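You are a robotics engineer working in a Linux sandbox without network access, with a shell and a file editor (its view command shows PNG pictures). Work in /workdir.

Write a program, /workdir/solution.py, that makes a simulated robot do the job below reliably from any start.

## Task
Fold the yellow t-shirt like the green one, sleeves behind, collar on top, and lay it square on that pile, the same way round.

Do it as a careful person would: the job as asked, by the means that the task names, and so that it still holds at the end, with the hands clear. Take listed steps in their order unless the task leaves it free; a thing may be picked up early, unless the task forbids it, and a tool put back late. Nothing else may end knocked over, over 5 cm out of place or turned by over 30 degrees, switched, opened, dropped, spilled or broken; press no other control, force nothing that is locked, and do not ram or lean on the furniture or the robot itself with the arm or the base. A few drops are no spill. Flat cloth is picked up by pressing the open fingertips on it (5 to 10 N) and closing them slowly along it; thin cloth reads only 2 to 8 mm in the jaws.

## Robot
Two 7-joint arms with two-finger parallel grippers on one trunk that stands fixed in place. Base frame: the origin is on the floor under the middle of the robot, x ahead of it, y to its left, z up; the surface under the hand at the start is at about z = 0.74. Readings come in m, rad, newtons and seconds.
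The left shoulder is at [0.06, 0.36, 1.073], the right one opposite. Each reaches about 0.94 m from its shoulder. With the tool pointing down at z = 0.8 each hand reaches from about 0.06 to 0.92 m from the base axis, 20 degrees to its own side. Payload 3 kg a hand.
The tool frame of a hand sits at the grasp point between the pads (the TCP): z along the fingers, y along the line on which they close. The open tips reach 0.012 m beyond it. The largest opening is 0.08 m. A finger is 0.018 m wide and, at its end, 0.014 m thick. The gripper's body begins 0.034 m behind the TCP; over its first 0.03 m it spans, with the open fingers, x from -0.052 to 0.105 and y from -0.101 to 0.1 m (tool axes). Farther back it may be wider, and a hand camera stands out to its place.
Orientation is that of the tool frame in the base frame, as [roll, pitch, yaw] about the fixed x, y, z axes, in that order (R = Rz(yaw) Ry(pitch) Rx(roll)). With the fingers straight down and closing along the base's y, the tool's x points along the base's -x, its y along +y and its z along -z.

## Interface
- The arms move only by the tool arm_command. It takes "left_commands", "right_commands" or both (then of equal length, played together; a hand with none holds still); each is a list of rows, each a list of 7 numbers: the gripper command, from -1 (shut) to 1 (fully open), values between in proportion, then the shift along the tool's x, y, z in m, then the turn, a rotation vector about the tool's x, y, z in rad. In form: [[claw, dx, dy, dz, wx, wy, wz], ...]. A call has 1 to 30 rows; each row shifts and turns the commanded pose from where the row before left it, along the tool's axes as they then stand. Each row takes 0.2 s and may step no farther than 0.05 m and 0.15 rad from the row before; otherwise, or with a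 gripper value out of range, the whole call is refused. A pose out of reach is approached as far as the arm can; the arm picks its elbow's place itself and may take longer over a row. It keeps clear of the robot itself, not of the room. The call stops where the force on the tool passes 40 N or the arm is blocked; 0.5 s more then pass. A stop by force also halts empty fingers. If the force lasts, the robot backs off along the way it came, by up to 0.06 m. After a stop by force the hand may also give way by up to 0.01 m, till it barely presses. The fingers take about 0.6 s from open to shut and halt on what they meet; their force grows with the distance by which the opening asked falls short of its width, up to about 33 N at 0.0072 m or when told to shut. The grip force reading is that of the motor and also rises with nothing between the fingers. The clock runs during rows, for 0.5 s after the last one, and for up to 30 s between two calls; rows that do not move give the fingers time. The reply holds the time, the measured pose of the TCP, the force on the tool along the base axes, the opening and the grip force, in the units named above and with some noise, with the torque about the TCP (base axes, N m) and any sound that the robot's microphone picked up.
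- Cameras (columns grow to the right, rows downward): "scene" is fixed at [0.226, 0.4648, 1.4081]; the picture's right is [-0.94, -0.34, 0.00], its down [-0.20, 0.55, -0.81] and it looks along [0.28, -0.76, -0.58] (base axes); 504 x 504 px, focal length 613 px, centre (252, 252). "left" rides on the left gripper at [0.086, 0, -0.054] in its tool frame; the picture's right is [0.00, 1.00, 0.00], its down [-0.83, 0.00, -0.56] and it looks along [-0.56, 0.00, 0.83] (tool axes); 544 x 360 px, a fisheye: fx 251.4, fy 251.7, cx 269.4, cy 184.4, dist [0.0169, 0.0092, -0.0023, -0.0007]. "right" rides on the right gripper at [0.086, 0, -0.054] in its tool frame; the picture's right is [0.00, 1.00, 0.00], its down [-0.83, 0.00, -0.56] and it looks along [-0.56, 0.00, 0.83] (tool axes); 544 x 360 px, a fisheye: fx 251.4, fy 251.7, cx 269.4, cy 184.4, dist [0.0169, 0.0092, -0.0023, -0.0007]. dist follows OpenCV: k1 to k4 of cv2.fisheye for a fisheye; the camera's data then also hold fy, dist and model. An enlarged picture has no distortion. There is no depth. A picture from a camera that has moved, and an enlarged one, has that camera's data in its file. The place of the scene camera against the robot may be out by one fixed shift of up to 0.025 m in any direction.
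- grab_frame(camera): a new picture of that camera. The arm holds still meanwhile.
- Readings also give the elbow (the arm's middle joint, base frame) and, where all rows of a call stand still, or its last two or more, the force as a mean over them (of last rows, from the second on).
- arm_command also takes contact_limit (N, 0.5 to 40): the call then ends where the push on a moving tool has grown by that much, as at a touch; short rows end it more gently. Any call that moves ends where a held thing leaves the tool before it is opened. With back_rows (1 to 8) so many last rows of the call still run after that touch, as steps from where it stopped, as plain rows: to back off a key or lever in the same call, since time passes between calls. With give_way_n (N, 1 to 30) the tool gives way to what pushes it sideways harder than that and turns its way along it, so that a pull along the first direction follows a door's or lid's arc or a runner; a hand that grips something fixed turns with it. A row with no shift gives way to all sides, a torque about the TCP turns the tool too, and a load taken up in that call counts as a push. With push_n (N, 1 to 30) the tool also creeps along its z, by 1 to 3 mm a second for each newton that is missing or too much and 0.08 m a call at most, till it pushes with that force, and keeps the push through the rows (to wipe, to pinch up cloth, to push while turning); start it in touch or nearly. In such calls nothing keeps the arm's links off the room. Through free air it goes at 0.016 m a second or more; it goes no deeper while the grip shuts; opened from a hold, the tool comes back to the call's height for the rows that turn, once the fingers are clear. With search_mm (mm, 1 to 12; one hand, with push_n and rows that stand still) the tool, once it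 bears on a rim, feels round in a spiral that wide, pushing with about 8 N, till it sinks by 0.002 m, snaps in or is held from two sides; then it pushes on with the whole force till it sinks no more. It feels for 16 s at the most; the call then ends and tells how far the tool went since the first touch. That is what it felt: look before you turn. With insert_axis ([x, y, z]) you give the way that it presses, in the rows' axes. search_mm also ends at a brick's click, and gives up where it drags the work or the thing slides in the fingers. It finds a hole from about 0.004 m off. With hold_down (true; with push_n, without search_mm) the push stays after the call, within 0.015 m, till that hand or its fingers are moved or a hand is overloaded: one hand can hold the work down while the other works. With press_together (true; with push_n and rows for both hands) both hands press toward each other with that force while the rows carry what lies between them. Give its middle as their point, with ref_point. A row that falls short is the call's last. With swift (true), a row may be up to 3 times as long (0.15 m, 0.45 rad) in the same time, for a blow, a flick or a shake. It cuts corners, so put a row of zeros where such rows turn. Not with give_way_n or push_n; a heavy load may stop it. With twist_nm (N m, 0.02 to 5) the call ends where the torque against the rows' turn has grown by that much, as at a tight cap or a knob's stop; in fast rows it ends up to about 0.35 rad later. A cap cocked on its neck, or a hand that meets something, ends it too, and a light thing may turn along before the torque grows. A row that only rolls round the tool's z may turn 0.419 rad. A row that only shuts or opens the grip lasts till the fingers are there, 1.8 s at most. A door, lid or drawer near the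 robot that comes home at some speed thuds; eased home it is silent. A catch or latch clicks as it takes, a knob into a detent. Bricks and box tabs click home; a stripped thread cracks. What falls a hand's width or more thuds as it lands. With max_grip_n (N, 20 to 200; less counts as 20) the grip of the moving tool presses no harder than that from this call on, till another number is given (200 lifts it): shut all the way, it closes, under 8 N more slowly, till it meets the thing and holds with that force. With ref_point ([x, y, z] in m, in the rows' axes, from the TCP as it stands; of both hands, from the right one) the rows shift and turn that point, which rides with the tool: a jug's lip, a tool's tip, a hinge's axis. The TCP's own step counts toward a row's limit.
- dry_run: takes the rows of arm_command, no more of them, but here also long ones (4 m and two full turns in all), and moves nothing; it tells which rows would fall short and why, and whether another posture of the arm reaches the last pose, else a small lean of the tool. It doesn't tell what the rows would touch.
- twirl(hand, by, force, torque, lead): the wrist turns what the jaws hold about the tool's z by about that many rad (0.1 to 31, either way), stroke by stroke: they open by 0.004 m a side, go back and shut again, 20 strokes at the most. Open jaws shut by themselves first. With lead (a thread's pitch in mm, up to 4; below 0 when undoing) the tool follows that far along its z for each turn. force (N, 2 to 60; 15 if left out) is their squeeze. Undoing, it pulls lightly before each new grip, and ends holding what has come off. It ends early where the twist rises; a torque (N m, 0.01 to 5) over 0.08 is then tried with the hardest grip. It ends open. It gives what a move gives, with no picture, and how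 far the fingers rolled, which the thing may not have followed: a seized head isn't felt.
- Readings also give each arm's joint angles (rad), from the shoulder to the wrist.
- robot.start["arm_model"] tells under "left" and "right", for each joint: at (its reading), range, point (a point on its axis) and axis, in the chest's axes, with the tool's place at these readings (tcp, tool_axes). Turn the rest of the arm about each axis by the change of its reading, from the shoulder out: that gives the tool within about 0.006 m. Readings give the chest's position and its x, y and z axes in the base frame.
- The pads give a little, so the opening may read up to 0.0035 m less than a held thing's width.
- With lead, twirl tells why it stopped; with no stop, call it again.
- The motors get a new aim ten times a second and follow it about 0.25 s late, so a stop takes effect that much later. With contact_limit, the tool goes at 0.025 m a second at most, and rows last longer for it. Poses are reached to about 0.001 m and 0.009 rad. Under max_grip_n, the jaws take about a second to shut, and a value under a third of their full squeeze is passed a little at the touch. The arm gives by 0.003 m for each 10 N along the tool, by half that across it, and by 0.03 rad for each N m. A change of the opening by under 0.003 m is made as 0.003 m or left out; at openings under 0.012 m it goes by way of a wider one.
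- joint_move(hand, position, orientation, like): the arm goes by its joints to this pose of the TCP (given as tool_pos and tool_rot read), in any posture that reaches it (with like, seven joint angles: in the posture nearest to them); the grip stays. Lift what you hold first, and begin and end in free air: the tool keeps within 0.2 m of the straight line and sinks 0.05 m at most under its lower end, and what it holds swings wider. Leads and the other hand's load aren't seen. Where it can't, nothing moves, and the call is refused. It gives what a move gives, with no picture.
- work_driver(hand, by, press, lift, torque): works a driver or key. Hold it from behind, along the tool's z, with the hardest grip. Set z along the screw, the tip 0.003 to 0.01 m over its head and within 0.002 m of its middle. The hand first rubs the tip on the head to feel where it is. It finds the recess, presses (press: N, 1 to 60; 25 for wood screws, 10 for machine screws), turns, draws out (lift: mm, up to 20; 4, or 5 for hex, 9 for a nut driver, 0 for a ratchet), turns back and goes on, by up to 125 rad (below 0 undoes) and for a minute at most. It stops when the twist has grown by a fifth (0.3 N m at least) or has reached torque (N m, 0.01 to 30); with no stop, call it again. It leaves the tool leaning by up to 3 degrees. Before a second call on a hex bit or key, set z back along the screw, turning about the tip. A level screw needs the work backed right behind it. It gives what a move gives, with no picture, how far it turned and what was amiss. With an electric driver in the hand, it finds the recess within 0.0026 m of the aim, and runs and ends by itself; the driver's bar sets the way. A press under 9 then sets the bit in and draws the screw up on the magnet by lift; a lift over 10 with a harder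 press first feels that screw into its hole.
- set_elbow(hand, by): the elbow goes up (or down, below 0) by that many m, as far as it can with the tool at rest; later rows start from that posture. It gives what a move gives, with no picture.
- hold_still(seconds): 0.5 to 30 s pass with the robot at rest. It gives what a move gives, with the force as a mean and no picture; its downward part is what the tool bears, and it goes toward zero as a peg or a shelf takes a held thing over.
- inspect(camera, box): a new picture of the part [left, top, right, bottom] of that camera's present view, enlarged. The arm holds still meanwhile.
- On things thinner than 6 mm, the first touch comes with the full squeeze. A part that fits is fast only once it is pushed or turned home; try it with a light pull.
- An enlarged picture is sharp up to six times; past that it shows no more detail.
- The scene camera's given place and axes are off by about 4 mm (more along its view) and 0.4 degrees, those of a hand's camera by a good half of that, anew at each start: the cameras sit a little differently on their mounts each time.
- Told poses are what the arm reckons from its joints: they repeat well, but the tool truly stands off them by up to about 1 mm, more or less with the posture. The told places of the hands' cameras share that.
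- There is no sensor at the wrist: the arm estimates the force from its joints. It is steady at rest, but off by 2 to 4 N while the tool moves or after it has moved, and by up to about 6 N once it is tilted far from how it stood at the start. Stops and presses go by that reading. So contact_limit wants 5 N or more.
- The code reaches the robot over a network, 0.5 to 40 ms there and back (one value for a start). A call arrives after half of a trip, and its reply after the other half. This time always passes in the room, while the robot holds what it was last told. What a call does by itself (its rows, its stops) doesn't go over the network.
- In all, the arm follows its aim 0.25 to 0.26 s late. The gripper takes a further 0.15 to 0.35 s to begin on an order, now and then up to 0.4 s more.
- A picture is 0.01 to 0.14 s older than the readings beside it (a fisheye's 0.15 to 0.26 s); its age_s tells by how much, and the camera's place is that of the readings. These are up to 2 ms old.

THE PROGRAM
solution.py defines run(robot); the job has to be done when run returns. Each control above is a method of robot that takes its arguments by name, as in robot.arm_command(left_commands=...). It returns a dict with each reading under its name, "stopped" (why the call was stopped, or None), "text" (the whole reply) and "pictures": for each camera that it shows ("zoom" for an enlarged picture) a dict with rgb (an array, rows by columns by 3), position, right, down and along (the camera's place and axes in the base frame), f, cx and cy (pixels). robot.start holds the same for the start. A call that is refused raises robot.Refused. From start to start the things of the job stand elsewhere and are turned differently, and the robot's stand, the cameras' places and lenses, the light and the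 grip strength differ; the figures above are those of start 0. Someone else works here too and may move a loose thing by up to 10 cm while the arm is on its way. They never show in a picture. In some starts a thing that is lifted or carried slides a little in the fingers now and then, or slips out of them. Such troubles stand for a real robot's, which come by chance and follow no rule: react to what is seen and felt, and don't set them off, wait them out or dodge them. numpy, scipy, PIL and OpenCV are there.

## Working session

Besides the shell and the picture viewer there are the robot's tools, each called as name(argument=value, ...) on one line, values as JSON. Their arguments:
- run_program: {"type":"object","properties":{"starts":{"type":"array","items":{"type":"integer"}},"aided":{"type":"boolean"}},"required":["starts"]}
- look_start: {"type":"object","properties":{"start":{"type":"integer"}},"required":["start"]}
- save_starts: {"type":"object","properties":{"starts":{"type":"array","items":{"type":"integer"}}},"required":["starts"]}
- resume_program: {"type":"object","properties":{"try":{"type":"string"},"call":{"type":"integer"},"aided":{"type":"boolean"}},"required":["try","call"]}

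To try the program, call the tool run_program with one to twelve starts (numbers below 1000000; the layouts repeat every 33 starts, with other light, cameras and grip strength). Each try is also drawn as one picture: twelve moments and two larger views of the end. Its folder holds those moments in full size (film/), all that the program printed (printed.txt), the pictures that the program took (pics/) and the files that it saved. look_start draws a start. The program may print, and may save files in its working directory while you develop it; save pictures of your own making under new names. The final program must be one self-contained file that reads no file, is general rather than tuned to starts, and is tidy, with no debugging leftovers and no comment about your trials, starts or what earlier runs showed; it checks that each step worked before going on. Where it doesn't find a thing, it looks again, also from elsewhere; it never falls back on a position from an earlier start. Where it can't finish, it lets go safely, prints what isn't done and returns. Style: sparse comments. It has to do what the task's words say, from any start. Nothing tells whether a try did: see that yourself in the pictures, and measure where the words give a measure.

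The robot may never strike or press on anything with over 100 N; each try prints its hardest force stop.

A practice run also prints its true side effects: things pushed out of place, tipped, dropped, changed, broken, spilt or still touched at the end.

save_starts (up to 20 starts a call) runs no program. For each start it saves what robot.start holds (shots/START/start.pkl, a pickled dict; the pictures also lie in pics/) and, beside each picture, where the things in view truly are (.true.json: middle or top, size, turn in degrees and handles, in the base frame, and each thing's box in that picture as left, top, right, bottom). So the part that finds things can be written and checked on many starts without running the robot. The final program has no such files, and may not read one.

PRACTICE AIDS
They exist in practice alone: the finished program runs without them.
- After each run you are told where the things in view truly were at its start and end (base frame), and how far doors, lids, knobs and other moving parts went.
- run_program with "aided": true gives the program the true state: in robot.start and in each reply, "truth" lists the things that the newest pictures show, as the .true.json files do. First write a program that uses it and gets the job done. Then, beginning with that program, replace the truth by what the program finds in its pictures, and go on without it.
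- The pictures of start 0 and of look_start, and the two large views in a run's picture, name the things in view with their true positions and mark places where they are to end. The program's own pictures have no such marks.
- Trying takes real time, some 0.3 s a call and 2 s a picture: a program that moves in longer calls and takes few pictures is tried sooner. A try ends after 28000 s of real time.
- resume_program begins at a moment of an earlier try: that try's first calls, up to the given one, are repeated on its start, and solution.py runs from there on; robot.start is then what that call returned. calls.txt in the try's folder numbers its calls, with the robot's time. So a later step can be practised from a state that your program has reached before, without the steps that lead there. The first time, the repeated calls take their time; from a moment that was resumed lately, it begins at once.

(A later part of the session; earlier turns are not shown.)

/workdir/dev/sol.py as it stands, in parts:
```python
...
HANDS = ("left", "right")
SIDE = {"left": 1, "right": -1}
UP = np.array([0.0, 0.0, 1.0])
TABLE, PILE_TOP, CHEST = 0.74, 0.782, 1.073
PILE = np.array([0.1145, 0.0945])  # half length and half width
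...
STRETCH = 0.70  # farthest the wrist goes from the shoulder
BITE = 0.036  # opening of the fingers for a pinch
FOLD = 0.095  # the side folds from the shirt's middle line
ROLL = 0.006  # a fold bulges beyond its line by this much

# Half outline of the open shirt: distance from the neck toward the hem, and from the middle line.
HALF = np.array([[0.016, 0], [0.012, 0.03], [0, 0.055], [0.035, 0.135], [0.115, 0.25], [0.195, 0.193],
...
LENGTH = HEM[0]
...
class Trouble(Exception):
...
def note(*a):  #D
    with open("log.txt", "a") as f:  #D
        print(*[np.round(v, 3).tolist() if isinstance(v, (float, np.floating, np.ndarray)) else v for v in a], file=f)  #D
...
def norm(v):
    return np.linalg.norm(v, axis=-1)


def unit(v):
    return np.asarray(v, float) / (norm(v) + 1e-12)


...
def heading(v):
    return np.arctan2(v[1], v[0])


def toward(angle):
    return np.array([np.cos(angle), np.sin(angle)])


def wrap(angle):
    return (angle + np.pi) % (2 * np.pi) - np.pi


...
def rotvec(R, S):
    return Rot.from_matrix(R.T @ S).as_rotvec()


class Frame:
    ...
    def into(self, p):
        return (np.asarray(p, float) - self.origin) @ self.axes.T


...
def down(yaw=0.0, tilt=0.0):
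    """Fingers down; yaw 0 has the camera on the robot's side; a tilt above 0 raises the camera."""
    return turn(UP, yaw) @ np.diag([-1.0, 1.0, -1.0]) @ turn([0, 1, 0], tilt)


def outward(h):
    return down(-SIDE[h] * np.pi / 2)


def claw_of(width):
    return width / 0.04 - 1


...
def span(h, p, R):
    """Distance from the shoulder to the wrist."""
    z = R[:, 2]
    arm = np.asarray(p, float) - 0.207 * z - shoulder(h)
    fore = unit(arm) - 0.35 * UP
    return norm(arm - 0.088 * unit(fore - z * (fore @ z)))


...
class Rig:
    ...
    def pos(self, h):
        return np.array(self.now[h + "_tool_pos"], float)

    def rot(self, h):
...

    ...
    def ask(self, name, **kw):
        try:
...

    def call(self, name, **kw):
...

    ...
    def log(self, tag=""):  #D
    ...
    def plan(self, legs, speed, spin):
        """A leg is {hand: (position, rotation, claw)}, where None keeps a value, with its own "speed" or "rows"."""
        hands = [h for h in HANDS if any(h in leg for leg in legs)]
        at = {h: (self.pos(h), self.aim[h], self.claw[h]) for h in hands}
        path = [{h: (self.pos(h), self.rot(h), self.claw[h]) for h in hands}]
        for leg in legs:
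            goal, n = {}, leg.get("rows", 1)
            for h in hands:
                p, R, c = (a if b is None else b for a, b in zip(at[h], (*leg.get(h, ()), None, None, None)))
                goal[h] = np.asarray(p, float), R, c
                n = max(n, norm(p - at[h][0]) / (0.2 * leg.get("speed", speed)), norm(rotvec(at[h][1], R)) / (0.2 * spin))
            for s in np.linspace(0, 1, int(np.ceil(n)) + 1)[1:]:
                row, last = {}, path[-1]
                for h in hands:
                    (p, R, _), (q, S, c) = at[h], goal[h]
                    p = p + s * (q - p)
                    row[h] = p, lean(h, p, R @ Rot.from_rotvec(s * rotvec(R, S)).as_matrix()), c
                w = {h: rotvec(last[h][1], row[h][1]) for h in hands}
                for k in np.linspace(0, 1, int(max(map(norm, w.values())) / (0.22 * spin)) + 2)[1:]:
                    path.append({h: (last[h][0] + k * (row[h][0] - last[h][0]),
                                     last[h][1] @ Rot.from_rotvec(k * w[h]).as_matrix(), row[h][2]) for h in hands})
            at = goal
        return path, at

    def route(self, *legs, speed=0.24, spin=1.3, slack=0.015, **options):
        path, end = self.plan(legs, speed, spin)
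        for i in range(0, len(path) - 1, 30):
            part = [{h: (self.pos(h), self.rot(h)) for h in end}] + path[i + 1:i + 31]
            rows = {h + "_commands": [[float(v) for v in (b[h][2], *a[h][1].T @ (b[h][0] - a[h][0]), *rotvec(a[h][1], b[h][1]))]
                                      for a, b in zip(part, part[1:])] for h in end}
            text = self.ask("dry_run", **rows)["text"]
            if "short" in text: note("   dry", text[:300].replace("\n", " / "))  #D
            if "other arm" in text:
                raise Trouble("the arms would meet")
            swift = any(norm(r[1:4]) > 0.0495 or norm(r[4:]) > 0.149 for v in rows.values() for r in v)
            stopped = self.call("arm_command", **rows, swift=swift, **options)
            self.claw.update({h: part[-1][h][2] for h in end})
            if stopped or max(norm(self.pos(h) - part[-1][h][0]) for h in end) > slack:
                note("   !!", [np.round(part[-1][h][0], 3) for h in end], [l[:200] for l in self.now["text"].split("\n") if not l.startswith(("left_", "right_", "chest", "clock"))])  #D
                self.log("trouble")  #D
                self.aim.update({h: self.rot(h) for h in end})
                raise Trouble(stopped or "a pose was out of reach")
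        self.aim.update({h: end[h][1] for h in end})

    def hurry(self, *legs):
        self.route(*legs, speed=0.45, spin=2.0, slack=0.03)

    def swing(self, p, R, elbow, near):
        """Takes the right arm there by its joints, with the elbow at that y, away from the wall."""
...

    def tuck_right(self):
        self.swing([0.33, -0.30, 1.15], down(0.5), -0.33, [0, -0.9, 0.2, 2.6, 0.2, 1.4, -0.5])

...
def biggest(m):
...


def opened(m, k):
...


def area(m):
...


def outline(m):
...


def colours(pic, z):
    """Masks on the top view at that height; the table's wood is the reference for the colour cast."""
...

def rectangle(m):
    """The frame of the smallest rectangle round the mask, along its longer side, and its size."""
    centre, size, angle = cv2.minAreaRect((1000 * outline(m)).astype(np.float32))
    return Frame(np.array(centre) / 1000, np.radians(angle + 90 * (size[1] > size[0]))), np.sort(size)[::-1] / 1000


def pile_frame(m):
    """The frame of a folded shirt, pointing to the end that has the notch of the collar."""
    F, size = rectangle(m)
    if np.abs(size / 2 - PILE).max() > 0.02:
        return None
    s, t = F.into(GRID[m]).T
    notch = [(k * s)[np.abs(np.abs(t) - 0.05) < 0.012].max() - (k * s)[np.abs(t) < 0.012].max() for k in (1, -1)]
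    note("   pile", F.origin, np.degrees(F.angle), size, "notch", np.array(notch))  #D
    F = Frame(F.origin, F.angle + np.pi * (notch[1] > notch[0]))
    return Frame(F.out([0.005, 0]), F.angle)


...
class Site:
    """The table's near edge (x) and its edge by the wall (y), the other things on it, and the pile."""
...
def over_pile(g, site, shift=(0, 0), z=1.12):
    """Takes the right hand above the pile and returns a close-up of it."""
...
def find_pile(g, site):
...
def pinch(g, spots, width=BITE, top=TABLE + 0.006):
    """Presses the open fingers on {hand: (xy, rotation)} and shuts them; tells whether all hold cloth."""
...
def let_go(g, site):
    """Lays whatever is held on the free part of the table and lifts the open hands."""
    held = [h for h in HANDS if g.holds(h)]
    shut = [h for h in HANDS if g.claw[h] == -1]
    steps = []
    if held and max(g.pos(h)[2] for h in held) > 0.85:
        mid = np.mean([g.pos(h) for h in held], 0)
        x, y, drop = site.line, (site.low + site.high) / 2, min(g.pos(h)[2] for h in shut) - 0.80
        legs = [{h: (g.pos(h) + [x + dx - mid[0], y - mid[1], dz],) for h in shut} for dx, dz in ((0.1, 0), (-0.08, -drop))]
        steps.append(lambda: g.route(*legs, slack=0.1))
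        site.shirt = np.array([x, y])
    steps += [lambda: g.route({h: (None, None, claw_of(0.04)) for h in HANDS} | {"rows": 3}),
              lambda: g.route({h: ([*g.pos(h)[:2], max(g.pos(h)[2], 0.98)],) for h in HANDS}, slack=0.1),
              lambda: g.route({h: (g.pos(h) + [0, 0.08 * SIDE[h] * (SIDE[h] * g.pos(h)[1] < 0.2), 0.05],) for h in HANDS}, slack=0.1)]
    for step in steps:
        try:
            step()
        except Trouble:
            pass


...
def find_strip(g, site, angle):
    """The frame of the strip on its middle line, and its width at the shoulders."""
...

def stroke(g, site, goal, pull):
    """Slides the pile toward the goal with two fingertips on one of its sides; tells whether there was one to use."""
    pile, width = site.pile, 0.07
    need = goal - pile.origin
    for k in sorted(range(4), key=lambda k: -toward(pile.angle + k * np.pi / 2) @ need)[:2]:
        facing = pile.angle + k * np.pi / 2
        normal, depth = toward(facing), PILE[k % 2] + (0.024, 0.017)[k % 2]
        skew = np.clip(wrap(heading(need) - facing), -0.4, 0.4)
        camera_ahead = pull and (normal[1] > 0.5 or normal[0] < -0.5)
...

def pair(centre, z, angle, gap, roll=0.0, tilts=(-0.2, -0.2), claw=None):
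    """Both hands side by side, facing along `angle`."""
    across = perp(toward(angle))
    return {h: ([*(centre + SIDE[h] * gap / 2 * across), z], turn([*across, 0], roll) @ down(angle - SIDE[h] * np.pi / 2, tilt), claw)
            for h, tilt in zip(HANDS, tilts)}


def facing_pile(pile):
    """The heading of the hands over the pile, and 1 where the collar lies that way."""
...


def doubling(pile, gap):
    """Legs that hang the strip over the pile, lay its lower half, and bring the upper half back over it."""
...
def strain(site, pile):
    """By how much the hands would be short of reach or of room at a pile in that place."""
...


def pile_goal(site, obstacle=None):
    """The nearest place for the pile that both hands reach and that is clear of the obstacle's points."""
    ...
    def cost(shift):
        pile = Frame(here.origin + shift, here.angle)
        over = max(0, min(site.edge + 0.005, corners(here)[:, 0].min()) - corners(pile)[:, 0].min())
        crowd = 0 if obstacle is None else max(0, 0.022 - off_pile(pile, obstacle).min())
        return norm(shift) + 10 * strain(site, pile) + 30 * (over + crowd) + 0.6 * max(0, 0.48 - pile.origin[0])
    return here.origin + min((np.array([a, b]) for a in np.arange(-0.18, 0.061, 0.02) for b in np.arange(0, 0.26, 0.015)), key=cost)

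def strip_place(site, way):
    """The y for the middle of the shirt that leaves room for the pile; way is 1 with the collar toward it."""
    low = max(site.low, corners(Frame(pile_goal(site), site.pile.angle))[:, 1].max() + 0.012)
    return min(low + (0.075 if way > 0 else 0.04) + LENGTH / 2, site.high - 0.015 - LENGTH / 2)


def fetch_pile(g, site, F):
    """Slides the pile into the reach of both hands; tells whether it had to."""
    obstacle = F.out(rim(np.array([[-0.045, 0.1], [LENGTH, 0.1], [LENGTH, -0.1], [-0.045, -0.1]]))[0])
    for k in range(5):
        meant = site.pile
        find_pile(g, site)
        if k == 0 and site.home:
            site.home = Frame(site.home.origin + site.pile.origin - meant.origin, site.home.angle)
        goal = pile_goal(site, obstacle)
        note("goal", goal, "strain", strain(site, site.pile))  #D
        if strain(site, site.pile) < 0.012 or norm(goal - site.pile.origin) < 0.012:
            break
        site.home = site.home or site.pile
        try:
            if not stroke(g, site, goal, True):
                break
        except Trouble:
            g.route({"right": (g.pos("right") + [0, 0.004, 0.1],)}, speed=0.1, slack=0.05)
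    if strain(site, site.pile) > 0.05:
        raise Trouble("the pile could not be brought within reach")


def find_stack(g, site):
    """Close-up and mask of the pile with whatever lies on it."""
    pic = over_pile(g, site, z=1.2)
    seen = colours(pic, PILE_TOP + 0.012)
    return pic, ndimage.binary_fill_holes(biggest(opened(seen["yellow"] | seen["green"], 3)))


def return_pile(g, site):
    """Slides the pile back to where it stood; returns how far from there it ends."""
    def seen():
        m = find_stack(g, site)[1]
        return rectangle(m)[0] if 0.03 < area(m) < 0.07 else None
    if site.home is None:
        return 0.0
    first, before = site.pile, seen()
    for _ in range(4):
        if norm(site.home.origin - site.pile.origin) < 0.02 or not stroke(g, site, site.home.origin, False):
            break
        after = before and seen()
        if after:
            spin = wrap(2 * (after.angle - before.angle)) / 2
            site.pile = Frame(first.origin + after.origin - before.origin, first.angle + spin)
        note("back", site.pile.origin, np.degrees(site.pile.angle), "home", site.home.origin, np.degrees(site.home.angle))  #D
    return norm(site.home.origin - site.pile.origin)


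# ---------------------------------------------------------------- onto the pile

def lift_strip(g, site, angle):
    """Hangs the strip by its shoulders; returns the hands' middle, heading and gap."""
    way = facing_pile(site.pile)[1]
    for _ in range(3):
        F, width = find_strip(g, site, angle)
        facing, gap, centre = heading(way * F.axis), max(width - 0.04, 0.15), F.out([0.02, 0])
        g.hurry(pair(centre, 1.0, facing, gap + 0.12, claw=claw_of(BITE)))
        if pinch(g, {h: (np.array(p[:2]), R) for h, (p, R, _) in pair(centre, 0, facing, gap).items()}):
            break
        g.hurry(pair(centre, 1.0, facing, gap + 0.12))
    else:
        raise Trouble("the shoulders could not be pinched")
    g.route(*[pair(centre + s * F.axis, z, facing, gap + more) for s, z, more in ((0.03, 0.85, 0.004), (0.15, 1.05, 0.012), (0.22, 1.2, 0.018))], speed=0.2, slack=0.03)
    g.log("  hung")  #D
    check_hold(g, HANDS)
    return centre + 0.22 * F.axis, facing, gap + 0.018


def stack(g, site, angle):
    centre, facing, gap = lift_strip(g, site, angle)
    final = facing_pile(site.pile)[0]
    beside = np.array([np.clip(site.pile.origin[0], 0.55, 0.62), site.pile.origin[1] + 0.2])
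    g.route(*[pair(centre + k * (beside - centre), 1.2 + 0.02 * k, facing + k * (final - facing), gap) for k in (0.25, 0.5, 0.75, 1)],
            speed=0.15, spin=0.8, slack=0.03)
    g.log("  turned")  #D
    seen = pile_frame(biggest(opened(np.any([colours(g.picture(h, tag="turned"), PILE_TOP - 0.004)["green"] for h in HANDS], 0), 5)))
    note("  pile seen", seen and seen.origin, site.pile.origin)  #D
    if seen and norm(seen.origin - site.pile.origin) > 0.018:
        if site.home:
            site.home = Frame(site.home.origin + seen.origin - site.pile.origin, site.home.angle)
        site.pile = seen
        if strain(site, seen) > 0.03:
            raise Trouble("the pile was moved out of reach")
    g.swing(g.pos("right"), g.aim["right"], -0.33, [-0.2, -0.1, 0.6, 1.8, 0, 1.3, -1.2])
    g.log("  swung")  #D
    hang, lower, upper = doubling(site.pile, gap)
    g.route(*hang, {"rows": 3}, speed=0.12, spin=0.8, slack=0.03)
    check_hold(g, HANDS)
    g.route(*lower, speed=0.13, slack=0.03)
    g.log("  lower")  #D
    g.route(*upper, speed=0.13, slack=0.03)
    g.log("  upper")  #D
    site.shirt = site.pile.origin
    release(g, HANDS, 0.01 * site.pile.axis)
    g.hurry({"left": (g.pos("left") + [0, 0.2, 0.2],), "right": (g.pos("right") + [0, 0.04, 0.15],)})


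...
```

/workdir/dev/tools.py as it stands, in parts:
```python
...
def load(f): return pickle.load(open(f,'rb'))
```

```bash
cd /workdir && cp dev/sol.py dev/sol_v1.py && python3 - <<'EOF'
import re
s=open('dev/sol.py').read()
def rep(a,b,cnt=1):
    global s
    assert s.count(a)>=1,a
    s=s.replace(a,b,cnt)
def between(a,b,new):
    global s
    i=s.index(a); j=s.index(b,i)
    s=s[:i]+new+s[j:]

between('    def route(self','    def hurry(','''    def rows(self, path):
        path = [{h: (self.pos(h), self.rot(h)) for h in path[0]}] + path
        return {h + "_commands": [[float(v) for v in (b[h][2], *a[h][1].T @ (b[h][0] - a[h][0]), *rotvec(a[h][1], b[h][1]))]
                                  for a, b in zip(path, path[1:])] for h in path[0]}

    def possible(self, *legs):
        text = self.ask("dry_run", **self.rows(self.plan(legs, 0.3, 1.3)[0][:30]))["text"]
        note("   possible", text[:200].replace("\\n", " / "))  #D
        return "would fall short" not in text

    def route(self, *legs, speed=0.24, spin=1.3, slack=0.015, **options):
        path, end = self.plan(legs, speed, spin)
        for i in range(0, len(path), 30):
            rows, goal = self.rows(path[i:i + 30]), path[i:i + 30][-1]
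            text = self.ask("dry_run", **rows)["text"]
            if "short" in text: note("   dry", text[:200].replace("\\n", " / "))  #D
            if "other arm" in text:
                raise Trouble("the arms would meet")
            swift = any(norm(r[1:4]) > 0.0495 or norm(r[4:]) > 0.149 for v in rows.values() for r in v)
            stopped = self.call("arm_command", **rows, swift=swift, **options)
            self.claw.update({h: goal[h][2] for h in end})
            if stopped or max(norm(self.pos(h) - goal[h][0]) for h in end) > slack:
                note("   !!", [np.round(goal[h][0], 3) for h in end], [l[:200] for l in self.now["text"].split("\\n") if not l.startswith(("left_", "right_", "chest", "clock", "left joints", "right joints"))])  #D
                self.log("trouble")  #D
                self.aim.update({h: self.rot(h) for h in end})
                raise Trouble(stopped or "a pose was out of reach")
        self.aim.update({h: end[h][1] for h in end})

''')
rep("        return path, at\n","        return path[1:], at\n")
rep('''    def tuck_right(self):''','''    def raise_elbow(self, h):
        self.call("set_elbow", hand=h, by=0.1)
        note("   elbow", self.now[h + "_elbow"], self.now[h + "_joint angles"], self.now["clock"])  #D

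    def tuck_right(self):''')

between('''    steps += [lambda: g.route({h: (None''','''    for step in steps:''','''    apart = 0.04 * unit(g.pos("left") - g.pos("right"))
    steps += [lambda: g.route({h: (None, None, claw_of(0.04)) for h in HANDS} | {"rows": 3}),
              lambda: g.route({h: (g.pos(h) + 0.06 * UP,) for h in HANDS}, slack=0.1),
              lambda: g.route({h: (g.pos(h) + SIDE[h] * apart * (g.pos(h)[1] > site.wall + 0.25),) for h in HANDS}, slack=0.1)]
    steps += [lambda h=h: g.route({h: ([*g.pos(h)[:2], max(g.pos(h)[2], 0.9)],)}, {h: ([0.5, 0.22 * SIDE[h], 1.12], outward(h))}, slack=0.1)
              for h in HANDS * 2]
''')

between('def rectangle(m):','def pile_frame','''def rectangle(m):
    """The frame of the rectangle round the mask, along its longer side, and its size."""
    C = outline(m)
    centre, size, angle = cv2.minAreaRect((1000 * C).astype(np.float32))
    F = Frame(np.array(centre) / 1000, np.radians(angle + 90 * (size[1] > size[0])))
    Q, size = F.into(C), np.sort(size)[::-1] / 1000
    sides = [Q[(np.abs(Q[:, 0]) < 0.35 * size[0]) & (k * Q[:, 1] > 0.3 * size[1])] for k in (1, -1)]
    slope = np.mean([np.polyfit(*q.T, 1)[0] if len(q) > 20 else 0 for q in sides])
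    return Frame(F.origin, F.angle + slope), size


''')

between('def stroke(g, site','def pair(','''def plan_stroke(site, goal):
    """The start, direction, length and tool rotation of the stroke that gets the pile nearest to the goal."""
    pile, angle = site.pile, facing_pile(site.pile)[0]
    need, options = goal - pile.origin, []
    for k in range(4):
        yaw, facing, hooked = angle - k % 2 * np.pi / 2, angle + k * np.pi / 2, k in (1, 2)
        R, gap = down(yaw, -0.2 if hooked else -0.38), (0.024, 0.017)[k % 2]
        for skew in np.linspace(-0.4, 0.4, 17):
            way = toward(facing + skew)
            start = pile.origin - (PILE[k % 2] + gap) / np.cos(skew) * way
            clear = start[1] > site.wall + max(0.034, 0.135 * abs(np.cos(yaw))) and start[0] > 0.36
            if clear and need @ way > 0.012 and span("right", [*start, 0.763], R) < STRETCH + 0.012:
                options.append((start, way, need @ way, (gap - 0.011) / np.cos(skew), R, yaw))
    return max(options, key=lambda option: option[2], default=None)


def stroke(g, site, goal):
    """Slides the pile toward the goal with two fingertips on one of its sides; tells whether there was one to use."""
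    plan = plan_stroke(site, goal)
    if plan is None:
        return False
    start, way, length, lead, R, yaw = plan
    note("stroke", start, way, length, np.degrees(yaw))  #D
    above = [start[0], max(start[1], site.wall + 0.16), 0.9]
    if start[1] < site.wall + 0.25:
        g.swing(above, R, -0.18, [1.1, 0.7, -1.1, 2.3, 0.9, 0.7, -yaw - 0.6])
    else:
        g.hurry({"right": ([*start, 1.0], R)}, {"right": (above,)})
    try:
        g.route({"right": ([*start + [0, 0.02 * (start[1] < site.wall + 0.1)], 0.83], R, claw_of(0.07))}, speed=0.15)
        g.route({"right": ([*start, 0.81],)}, {"right": ([*start, 0.764],)}, speed=0.05, spin=0.5, contact_limit=12)
        g.log("  down")  #D
        g.route({"right": ([*start + way * (length + lead), 0.764],)}, speed=0.07)
        g.log("  slid")  #D
        site.pile = Frame(site.pile.origin + length * way, site.pile.angle)
        g.route({"right": (g.pos("right") + [*-0.015 * way, 0.006],)})
    except Trouble:
        pass
    x, y, _ = g.pos("right")
    g.route({"right": ([x, y + 0.003, 0.87],)}, {"right": ([x, max(y, site.wall + 0.22), 0.92],)}, slack=0.03)
    return True


''')

between('''        return norm(shift) + 10''','''def strip_place''','''        skew = abs(wrap(heading(shift) - facing_pile(here)[0] - np.pi / 2)) * shift.any()
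        return norm(shift) + 10 * strain(site, pile) + 30 * (over + crowd) + 0.05 * (skew > 0.35)
    shifts = (np.array([a, b]) for a in 0.015 * np.arange(-12, 5) for b in 0.015 * np.arange(18))
    return here.origin + min((v for v in shifts if v @ toward(facing_pile(here)[0] + 0.35) <= 0), key=cost)


''')
s=s.replace("if v @ toward(facing_pile(here)[0] + 0.35) <= 0)","if v @ toward(facing_pile(here)[0] - 0.35) <= 0)")

between('''        try:
            if not stroke(g, site, goal, True):''','''    if strain(site, site.pile) > 0.05''','''        if not stroke(g, site, goal):
            break
''')
rep('''    for k in range(5):
        meant = site.pile''','''    for k in range(5):
        meant = site.pile''')
rep('''if strain(site, site.pile) < 0.012 or norm(goal - site.pile.origin) < 0.012:''','''if strain(site, site.pile) < 0.012 or k == 4:''')

between('def find_stack(','# ---------------------------------------------------------------- onto','''def find_stack(g, site):
    """The middle of the pile with whatever lies on it, or None."""
    seen = colours(over_pile(g, site, z=1.2), PILE_TOP + 0.005)
    for m in (seen["green"], seen["green"] | seen["yellow"]):
        m = biggest(opened(m, 3))
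        if area(m) > 0.03 and np.abs(rectangle(m)[1] / 2 - PILE).max() < 0.025:
            return rectangle(m)[0].origin


def return_pile(g, site):
    """Slides the pile back to where it stood; returns how far from there it ends."""
    if site.home is None:
        return 0.0
    first, before = site.pile, find_stack(g, site)
    for _ in range(4):
        if norm(site.home.origin - site.pile.origin) < 0.02 or not stroke(g, site, site.home.origin):
            break
        after = find_stack(g, site)
        if before is not None and after is not None:
            site.pile = Frame(first.origin + after - before, first.angle)
        note("back", site.pile.origin, "home", site.home.origin, before, after)  #D
    return norm(site.home.origin - site.pile.origin)


''')

between('def lift_strip(','''    seen = pile_frame(biggest''','''def lift_strip(g, site, F, gap):
    """Hangs the strip from the hands at its shoulders and turns it to face the pile's way."""
    final, way = facing_pile(site.pile)
    facing, centre = heading(way * F.axis), F.out([0.02, 0])
    for early in (0, 0.25, 0.5):
        legs = [pair(centre + s * F.axis, z, facing + early * k * (final - facing), gap + more)
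                for s, z, k, more in ((0.03, 0.85, 0, 0.004), (0.15, 1.05, 0.6, 0.012), (0.22, 1.2, 1, TAUT))]
        if g.possible(*legs):
            break
    g.route(*legs, speed=0.2, slack=0.03)
    g.log(f"  hung {early}")  #D
    check_hold(g, HANDS)
    centre, facing = centre + 0.22 * F.axis, facing + early * (final - facing)
    beside = np.array([np.clip(site.pile.origin[0], 0.55, 0.62), site.pile.origin[1] + 0.2])
    g.route(*[pair(centre + k * (beside - centre), 1.2 + 0.02 * k, facing + k * (final - facing), gap + TAUT) for k in (0.25, 0.5, 0.75, 1)],
            speed=0.15, spin=0.8, slack=0.03)
    g.log("  turned")  #D


def take_shoulders(g, site, angle):
    """Pinches both shoulders of the strip; returns its frame and the gap between the hands."""
    for _ in range(3):
        F, width = find_strip(g, site, angle)
        facing, gap, centre = heading(facing_pile(site.pile)[1] * F.axis), max(width - 0.04, 0.15), F.out([0.02, 0])
        g.hurry(pair(centre, 1.0, facing, gap + 0.12, claw=claw_of(BITE)))
        if pinch(g, {h: (np.array(p[:2]), R) for h, (p, R, _) in pair(centre, 0, facing, gap).items()}):
            return F, gap
        g.hurry(pair(centre, 1.0, facing, gap + 0.12))
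    raise Trouble("the shoulders could not be pinched")


def stack(g, site, angle):
    F, gap = take_shoulders(g, site, angle)
    lift_strip(g, site, F, gap)
''')
rep('''    g.swing(g.pos("right"), g.aim["right"], -0.33, [-0.2, -0.1, 0.6, 1.8, 0, 1.3, -1.2])
''','''    g.raise_elbow("right")
''')
rep("doubling(site.pile, gap)\n    g.route(*hang","doubling(site.pile, gap + TAUT)\n    g.route(*hang")
rep("ROLL = 0.006  # a fold bulges beyond its line by this much\n","ROLL = 0.006  # a fold bulges beyond its line by this much\nTAUT = 0.018  # the hands part by this much to keep the shoulders taut\n")
open('dev/sol.py','w').write(s)
EOF
cat > dev/rigid.py <<'EOF'


def run(robot):
    g = Rig(robot)
    site = Site(g)
    find_pile(g, site)
    note("free goal", pile_goal(site), "strip at", strip_place(site, 1), strip_place(site, -1))
    global check_hold
    check_hold = lambda *a: None
    class F0:
        out = staticmethod(lambda q: np.array([[5.0, 5.0]]))
    real = site.pile
    if real.origin[0] > 0.7 or real.origin[0] < 0.43:
        try:
            fetch_pile(g, site, F0)
        except Trouble as e:
            note("TROUBLE", e)
        real = site.pile
    for way in (-1, 1):
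        try:
            site.pile = Frame(pile_goal(site), real.angle)
            y = strip_place(site, way)
            crease = max(0.44 - 0.012 * way, site.edge + 0.025)
            F = Frame([crease + FOLD, y - way * LENGTH / 2], way * np.pi / 2)
            site.shirt = F.out([0.2, 0])
            note("dry fold", way, site.pile.origin, F.origin)
            g.hurry({h: ([np.clip(site.shirt[0], 0.48, 0.62), y + SIDE[h] * 0.17, 1.17], outward(h), 1.0) for h in HANDS})
            facing, gap, centre = F.angle, 0.152, F.out([0.02, 0])
            g.hurry(pair(centre, 1.0, facing, gap + 0.12, claw=claw_of(BITE)), pair(centre, 0.85, facing, gap))
            g.log("shoulders")
            lift_strip(g, site, F, gap)
            note(g.now["right_joint angles"])
            g.raise_elbow("right")
            g.log("swung")
            hang, lower, upper = doubling(site.pile, gap + TAUT)
            g.route(*hang, *lower, *upper[:-1], speed=0.2, slack=0.03)
            g.log("legs")
            g.hurry({"left": (g.pos("left") + [0, 0.2, 0.2],), "right": (g.pos("right") + [0, 0.04, 0.15],)})
            site.pile = real
        except Trouble as e:
            note("TROUBLE", e)
            site.pile = real
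            let_go(g, site)
        over_pile(g, site)
    try:
        note("off", return_pile(g, site))
        g.tuck_right()
    except Trouble as e:
        note("TROUBLE", e)
    g.log("end")
EOF
cat dev/sol.py dev/rigid.py > solution.py; cat dev/lay.py | head -30; python3 - <<'EOF'
import json,numpy as np,runpy,os
os.chdir('/tmp'); M=runpy.run_path('/workdir/dev/sol.py')
import glob
for s in range(33):
    T=json.load(open(f'/workdir/shots/{s}/pics/000_scene.true.json'))['things']
    p=[t for t in T if 'green' in t['name']][0]
    print(s,p['centre'][:2],p['yaw']+90,end=' ; ')
EOF
```

```text
from dev.tools import *
import json
for s in range(33):
    d=load(f'shots/{s}/start.pkl')
    T={}
    for f in glob.glob(f'shots/{s}/pics/*.true.json'):
        for t in json.load(open(f))['things']: T[t['name']]=t
    g=T.get('folded green t-shirt'); y=T.get('yellow t-shirt')
    others=[(n[:10],t['centre'][:2]) for n,t in T.items() if 't-shirt' not in n and t['centre'][1]<0.6 and t['centre'][0]<0.95]
    print(s, g and g['centre'][:2], g and g['yaw'], y and y['centre'][:2], np.round(d['chest position'],3), others)
print(d['arm_model']['right']['range'])
0 [0.417, -0.329] -6.0 ; 1 [0.641, -0.439] 34.0 ; 2 [0.493, -0.422] -16.0 ; 3 [0.517, -0.325] 19.0 ; 4 [0.534, -0.328] 3.0 ; 5 [0.575, -0.316] 16.0 ; 6 [0.519, -0.364] 11.0 ; 7 [0.539, -0.424] 19.0 ; 8 [0.599, -0.378] -11.0 ; 9 [0.543, -0.357] -27.0 ; 10 [0.52, -0.327] -14.0 ; 11 [0.544, -0.348] 11.0 ; 12 [0.557, -0.366] -3.0 ; 13 [0.481, -0.387] 14.0 ; 14 [0.712, -0.358] -22.0 ; 15 [0.504, -0.317] -9.0 ; 16 [0.522, -0.296] -15.0 ; 17 [0.446, -0.42] -16.0 ; 18 [0.75, -0.384] -10.0 ; 19 [0.558, -0.306] -21.0 ; 20 [0.525, -0.369] -20.0 ; 21 [0.438, -0.402] -14.0 ; 22 [0.421, -0.379] -17.0 ; 23 [0.567, -0.385] 2.0 ; 24 [0.59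, -0.374] -13.0 ; 25 [0.519, -0.384] -6.0 ; 26 [0.456, -0.441] 7.0 ; 27 [0.452, -0.389] 5.0 ; 28 [0.613, -0.334] -24.0 ; 29 [0.487, -0.323] 12.0 ; 30 [0.592, -0.365] 17.0 ; 31 [0.563, -0.419] -19.0 ; 32 [0.589, -0.455] 23.0 ; 
```

run_program(starts=[1,8,14,18,22,26,9,0])

```text
start 1: the program ran to its end; ended at 52 s after 48 calls; force stops 0; side effects: none; picture: runs/021_start1/film.png
truly, at the start (base frame, m): yellow t-shirt middle [0.687, -0.162, 0.77], its own corners (two of the hem, then the upper outer ends) [[0.651, -0.166, 0.741], [0.635, -0.11, 0.742], [0.634, -0.151, 0.763], [0.718, -0.148, 0.741]], the middle of its top edge [0.691, -0.09, 0.743], 21% lying open; folded green t-shirt middle [0.641, -0.439, 0.771], turned -56.0 degrees; folded blue t-shirt middle [0.645, -0.434, 0.75], turned -58.0 degrees
truly, at the end (base frame, m): yellow t-shirt middle [0.687, -0.162, 0.77], its own corners (two of the hem, then the upper outer ends) [[0.651, -0.166, 0.741], [0.635, -0.11, 0.742], [0.634, -0.151, 0.763], [0.718, -0.148, 0.741]], the middle of its top edge [0.691, -0.09, 0.743], 21% lying open

start 8: the program ran to its end; ended at 65 s after 55 calls; force stops 0; side effects: none; picture: runs/021_start8/film.png
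truly, at the start (base frame, m): yellow t-shirt middle [0.669, -0.003, 0.77], its own corners (two of the hem, then the upper outer ends) [[0.633, 0.003, 0.741], [0.633, 0.062, 0.742], [0.62, 0.022, 0.763], [0.703, 0.003, 0.741]], the middle of its top edge [0.692, 0.065, 0.743], 21% lying open; folded green t-shirt middle [0.599, -0.378, 0.771], turned -101.0 degrees; folded blue t-shirt middle [0.609, -0.38, 0.75], turned -103.0 degrees
truly, at the end (base frame, m): yellow t-shirt middle [0.669, -0.003, 0.77], its own corners (two of the hem, then the upper outer ends) [[0.633, 0.003, 0.741], [0.633, 0.062, 0.742], [0.62, 0.022, 0.763], [0.703, 0.003, 0.741]], the middle of its top edge [0.692, 0.065, 0.743], 21% lying open

start 14: the program ran to its end; ended at 155 s after 139 calls; force stops 4, the hardest at 40 N; side effects: tee pile was pushed out of place; picture: runs/021_start14/film.png
truly, at the start (base frame, m): yellow t-shirt middle [0.574, -0.051, 0.77], its own corners (two of the hem, then the upper outer ends) [[0.547, -0.026, 0.741], [0.579, 0.023, 0.742], [0.547, -0.004, 0.763], [0.605, -0.065, 0.741]], the middle of its top edge [0.63, -0.006, 0.743], 21% lying open; folded green t-shirt middle [0.712, -0.358, 0.771], turned -112.0 degrees; folded blue t-shirt middle [0.721, -0.354, 0.75], turned -114.0 degrees
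truly, at the end (base frame, m): yellow t-shirt middle [0.574, -0.051, 0.77], its own corners (two of the hem, then the upper outer ends) [[0.547, -0.026, 0.741], [0.579, 0.023, 0.742], [0.547, -0.004, 0.763], [0.605, -0.065, 0.741]], the middle of its top edge [0.63, -0.006, 0.743], 21% lying open

start 18: the program ran to its end; ended at 136 s after 141 calls; force stops 2, the hardest at 40 N; side effects: tee pile was pushed out of place; picture: runs/021_start18/film.png
truly, at the start (base frame, m): yellow t-shirt middle [0.766, -0.124, 0.77], its own corners (two of the hem, then the upper outer ends) [[0.734, -0.106, 0.741], [0.754, -0.051, 0.742], [0.729, -0.084, 0.763], [0.799, -0.13, 0.741]], the middle of its top edge [0.811, -0.067, 0.743], 21% lying open; folded green t-shirt middle [0.75, -0.384, 0.771], turned -100.0 degrees; folded blue t-shirt middle [0.76, -0.387, 0.75], turned -102.0 degrees
truly, at the end (base frame, m): yellow t-shirt middle [0.741, -0.023, 0.762], its own corners (two of the hem, then the upper outer ends) [[0.697, -0.003, 0.741], [0.706, 0.051, 0.742], [0.692, 0.011, 0.758], [0.779, -0.013, 0.741]], the middle of its top edge [0.781, 0.044, 0.742], 22% lying open

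start 22: the program ran to its end; ended at 107 s after 109 calls; force stops 1, the hardest at 40 N; side effects: none; picture: runs/021_start22/film.png
truly, at the start (base frame, m): yellow t-shirt middle [0.479, -0.147, 0.77], its own corners (two of the hem, then the upper outer ends) [[0.443, -0.139, 0.741], [0.447, -0.08, 0.742], [0.432, -0.119, 0.763], [0.513, -0.143, 0.741]], the middle of its top edge [0.506, -0.08, 0.743], 21% lying open; folded green t-shirt middle [0.421, -0.379, 0.771], turned -107.0 degrees; folded blue t-shirt middle [0.431, -0.377, 0.75], turned -109.0 degrees
truly, at the end (base frame, m): yellow t-shirt middle [0.476, -0.156, 0.765], its own corners (two of the hem, then the upper outer ends) [[0.442, -0.14, 0.741], [0.444, -0.084, 0.742], [0.43, -0.124, 0.76], [0.514, -0.146, 0.741]], the middle of its top edge [0.505, -0.084, 0.746], 20% lying open; folded green t-shirt middle [0.419, -0.374, 0.771], turned -103.0 degrees; folded blue t-shirt middle [0.432, -0.382, 0.75], turned -103.0 degrees

start 26: the program ran to its end; ended at 61 s after 48 calls; force stops 0; side effects: none; picture: runs/021_start26/film.png
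truly, at the start (base frame, m): yellow t-shirt middle [0.449, -0.204, 0.77], its own corners (two of the hem, then the upper outer ends) [[0.415, -0.189, 0.741], [0.432, -0.132, 0.742], [0.409, -0.167, 0.763], [0.483, -0.208, 0.741]], the middle of its top edge [0.489, -0.145, 0.743], 21% lying open; folded green t-shirt middle [0.456, -0.441, 0.771], turned -83.0 degrees; folded blue t-shirt middle [0.468, -0.431, 0.75], turned -85.0 degrees
truly, at the end (base frame, m): yellow t-shirt middle [0.449, -0.204, 0.77], its own corners (two of the hem, then the upper outer ends) [[0.415, -0.189, 0.741], [0.432, -0.132, 0.742], [0.409, -0.167, 0.763], [0.483, -0.208, 0.741]], the middle of its top edge [0.489, -0.145, 0.743], 21% lying open; folded green t-shirt middle [0.456, -0.441, 0.771], turned -83.0 degrees; folded blue t-shirt middle [0.468, -0.431, 0.75], turned -85.0 degrees

start 9: the program ran to its end; ended at 61 s after 47 calls; force stops 0; side effects: none; picture: runs/021_start9/film.png
truly, at the start (base frame, m): yellow t-shirt middle [0.53, -0.094, 0.77], its own corners (two of the hem, then the upper outer ends) [[0.495, -0.084, 0.741], [0.502, -0.025, 0.742], [0.485, -0.063, 0.763], [0.565, -0.092, 0.741]], the middle of its top edge [0.561, -0.029, 0.743], 21% lying open; folded green t-shirt middle [0.543, -0.357, 0.771], turned -117.0 degrees; folded blue t-shirt middle [0.552, -0.353, 0.75], turned -119.0 degrees
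truly, at the end (base frame, m): yellow t-shirt middle [0.53, -0.094, 0.77], its own corners (two of the hem, then the upper outer ends) [[0.495, -0.084, 0.741], [0.502, -0.025, 0.742], [0.485, -0.063, 0.763], [0.565, -0.092, 0.741]], the middle of its top edge [0.561, -0.029, 0.743], 21% lying open; folded green t-shirt middle [0.543, -0.357, 0.771], turned -117.0 degrees

start 0: the program ran to its end; ended at 96 s after 94 calls; force stops 1, the hardest at 40 N; side effects: none; picture: runs/021_start0/film.png
truly, at the start (base frame, m): yellow t-shirt middle [0.416, -0.048, 0.77], its own corners (two of the hem, then the upper outer ends) [[0.382, -0.034, 0.741], [0.395, 0.023, 0.742], [0.374, -0.013, 0.763], [0.45, -0.05, 0.741]], the middle of its top edge [0.454, 0.013, 0.743], 21% lying open; folded green t-shirt middle [0.417, -0.329, 0.771], turned -96.0 degrees; folded blue t-shirt middle [0.427, -0.332, 0.75], turned -99.0 degrees
truly, at the end (base frame, m): yellow t-shirt middle [0.417, -0.066, 0.764], its own corners (two of the hem, then the upper outer ends) [[0.379, -0.049, 0.741], [0.391, 0.006, 0.742], [0.372, -0.033, 0.759], [0.453, -0.061, 0.741]], the middle of its top edge [0.455, 0.001, 0.743], 22% lying open; folded green t-shirt middle [0.413, -0.317, 0.771], turned -93.0 degrees; folded blue t-shirt middle [0.427, -0.318, 0.75], turned -93.0 degrees
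```

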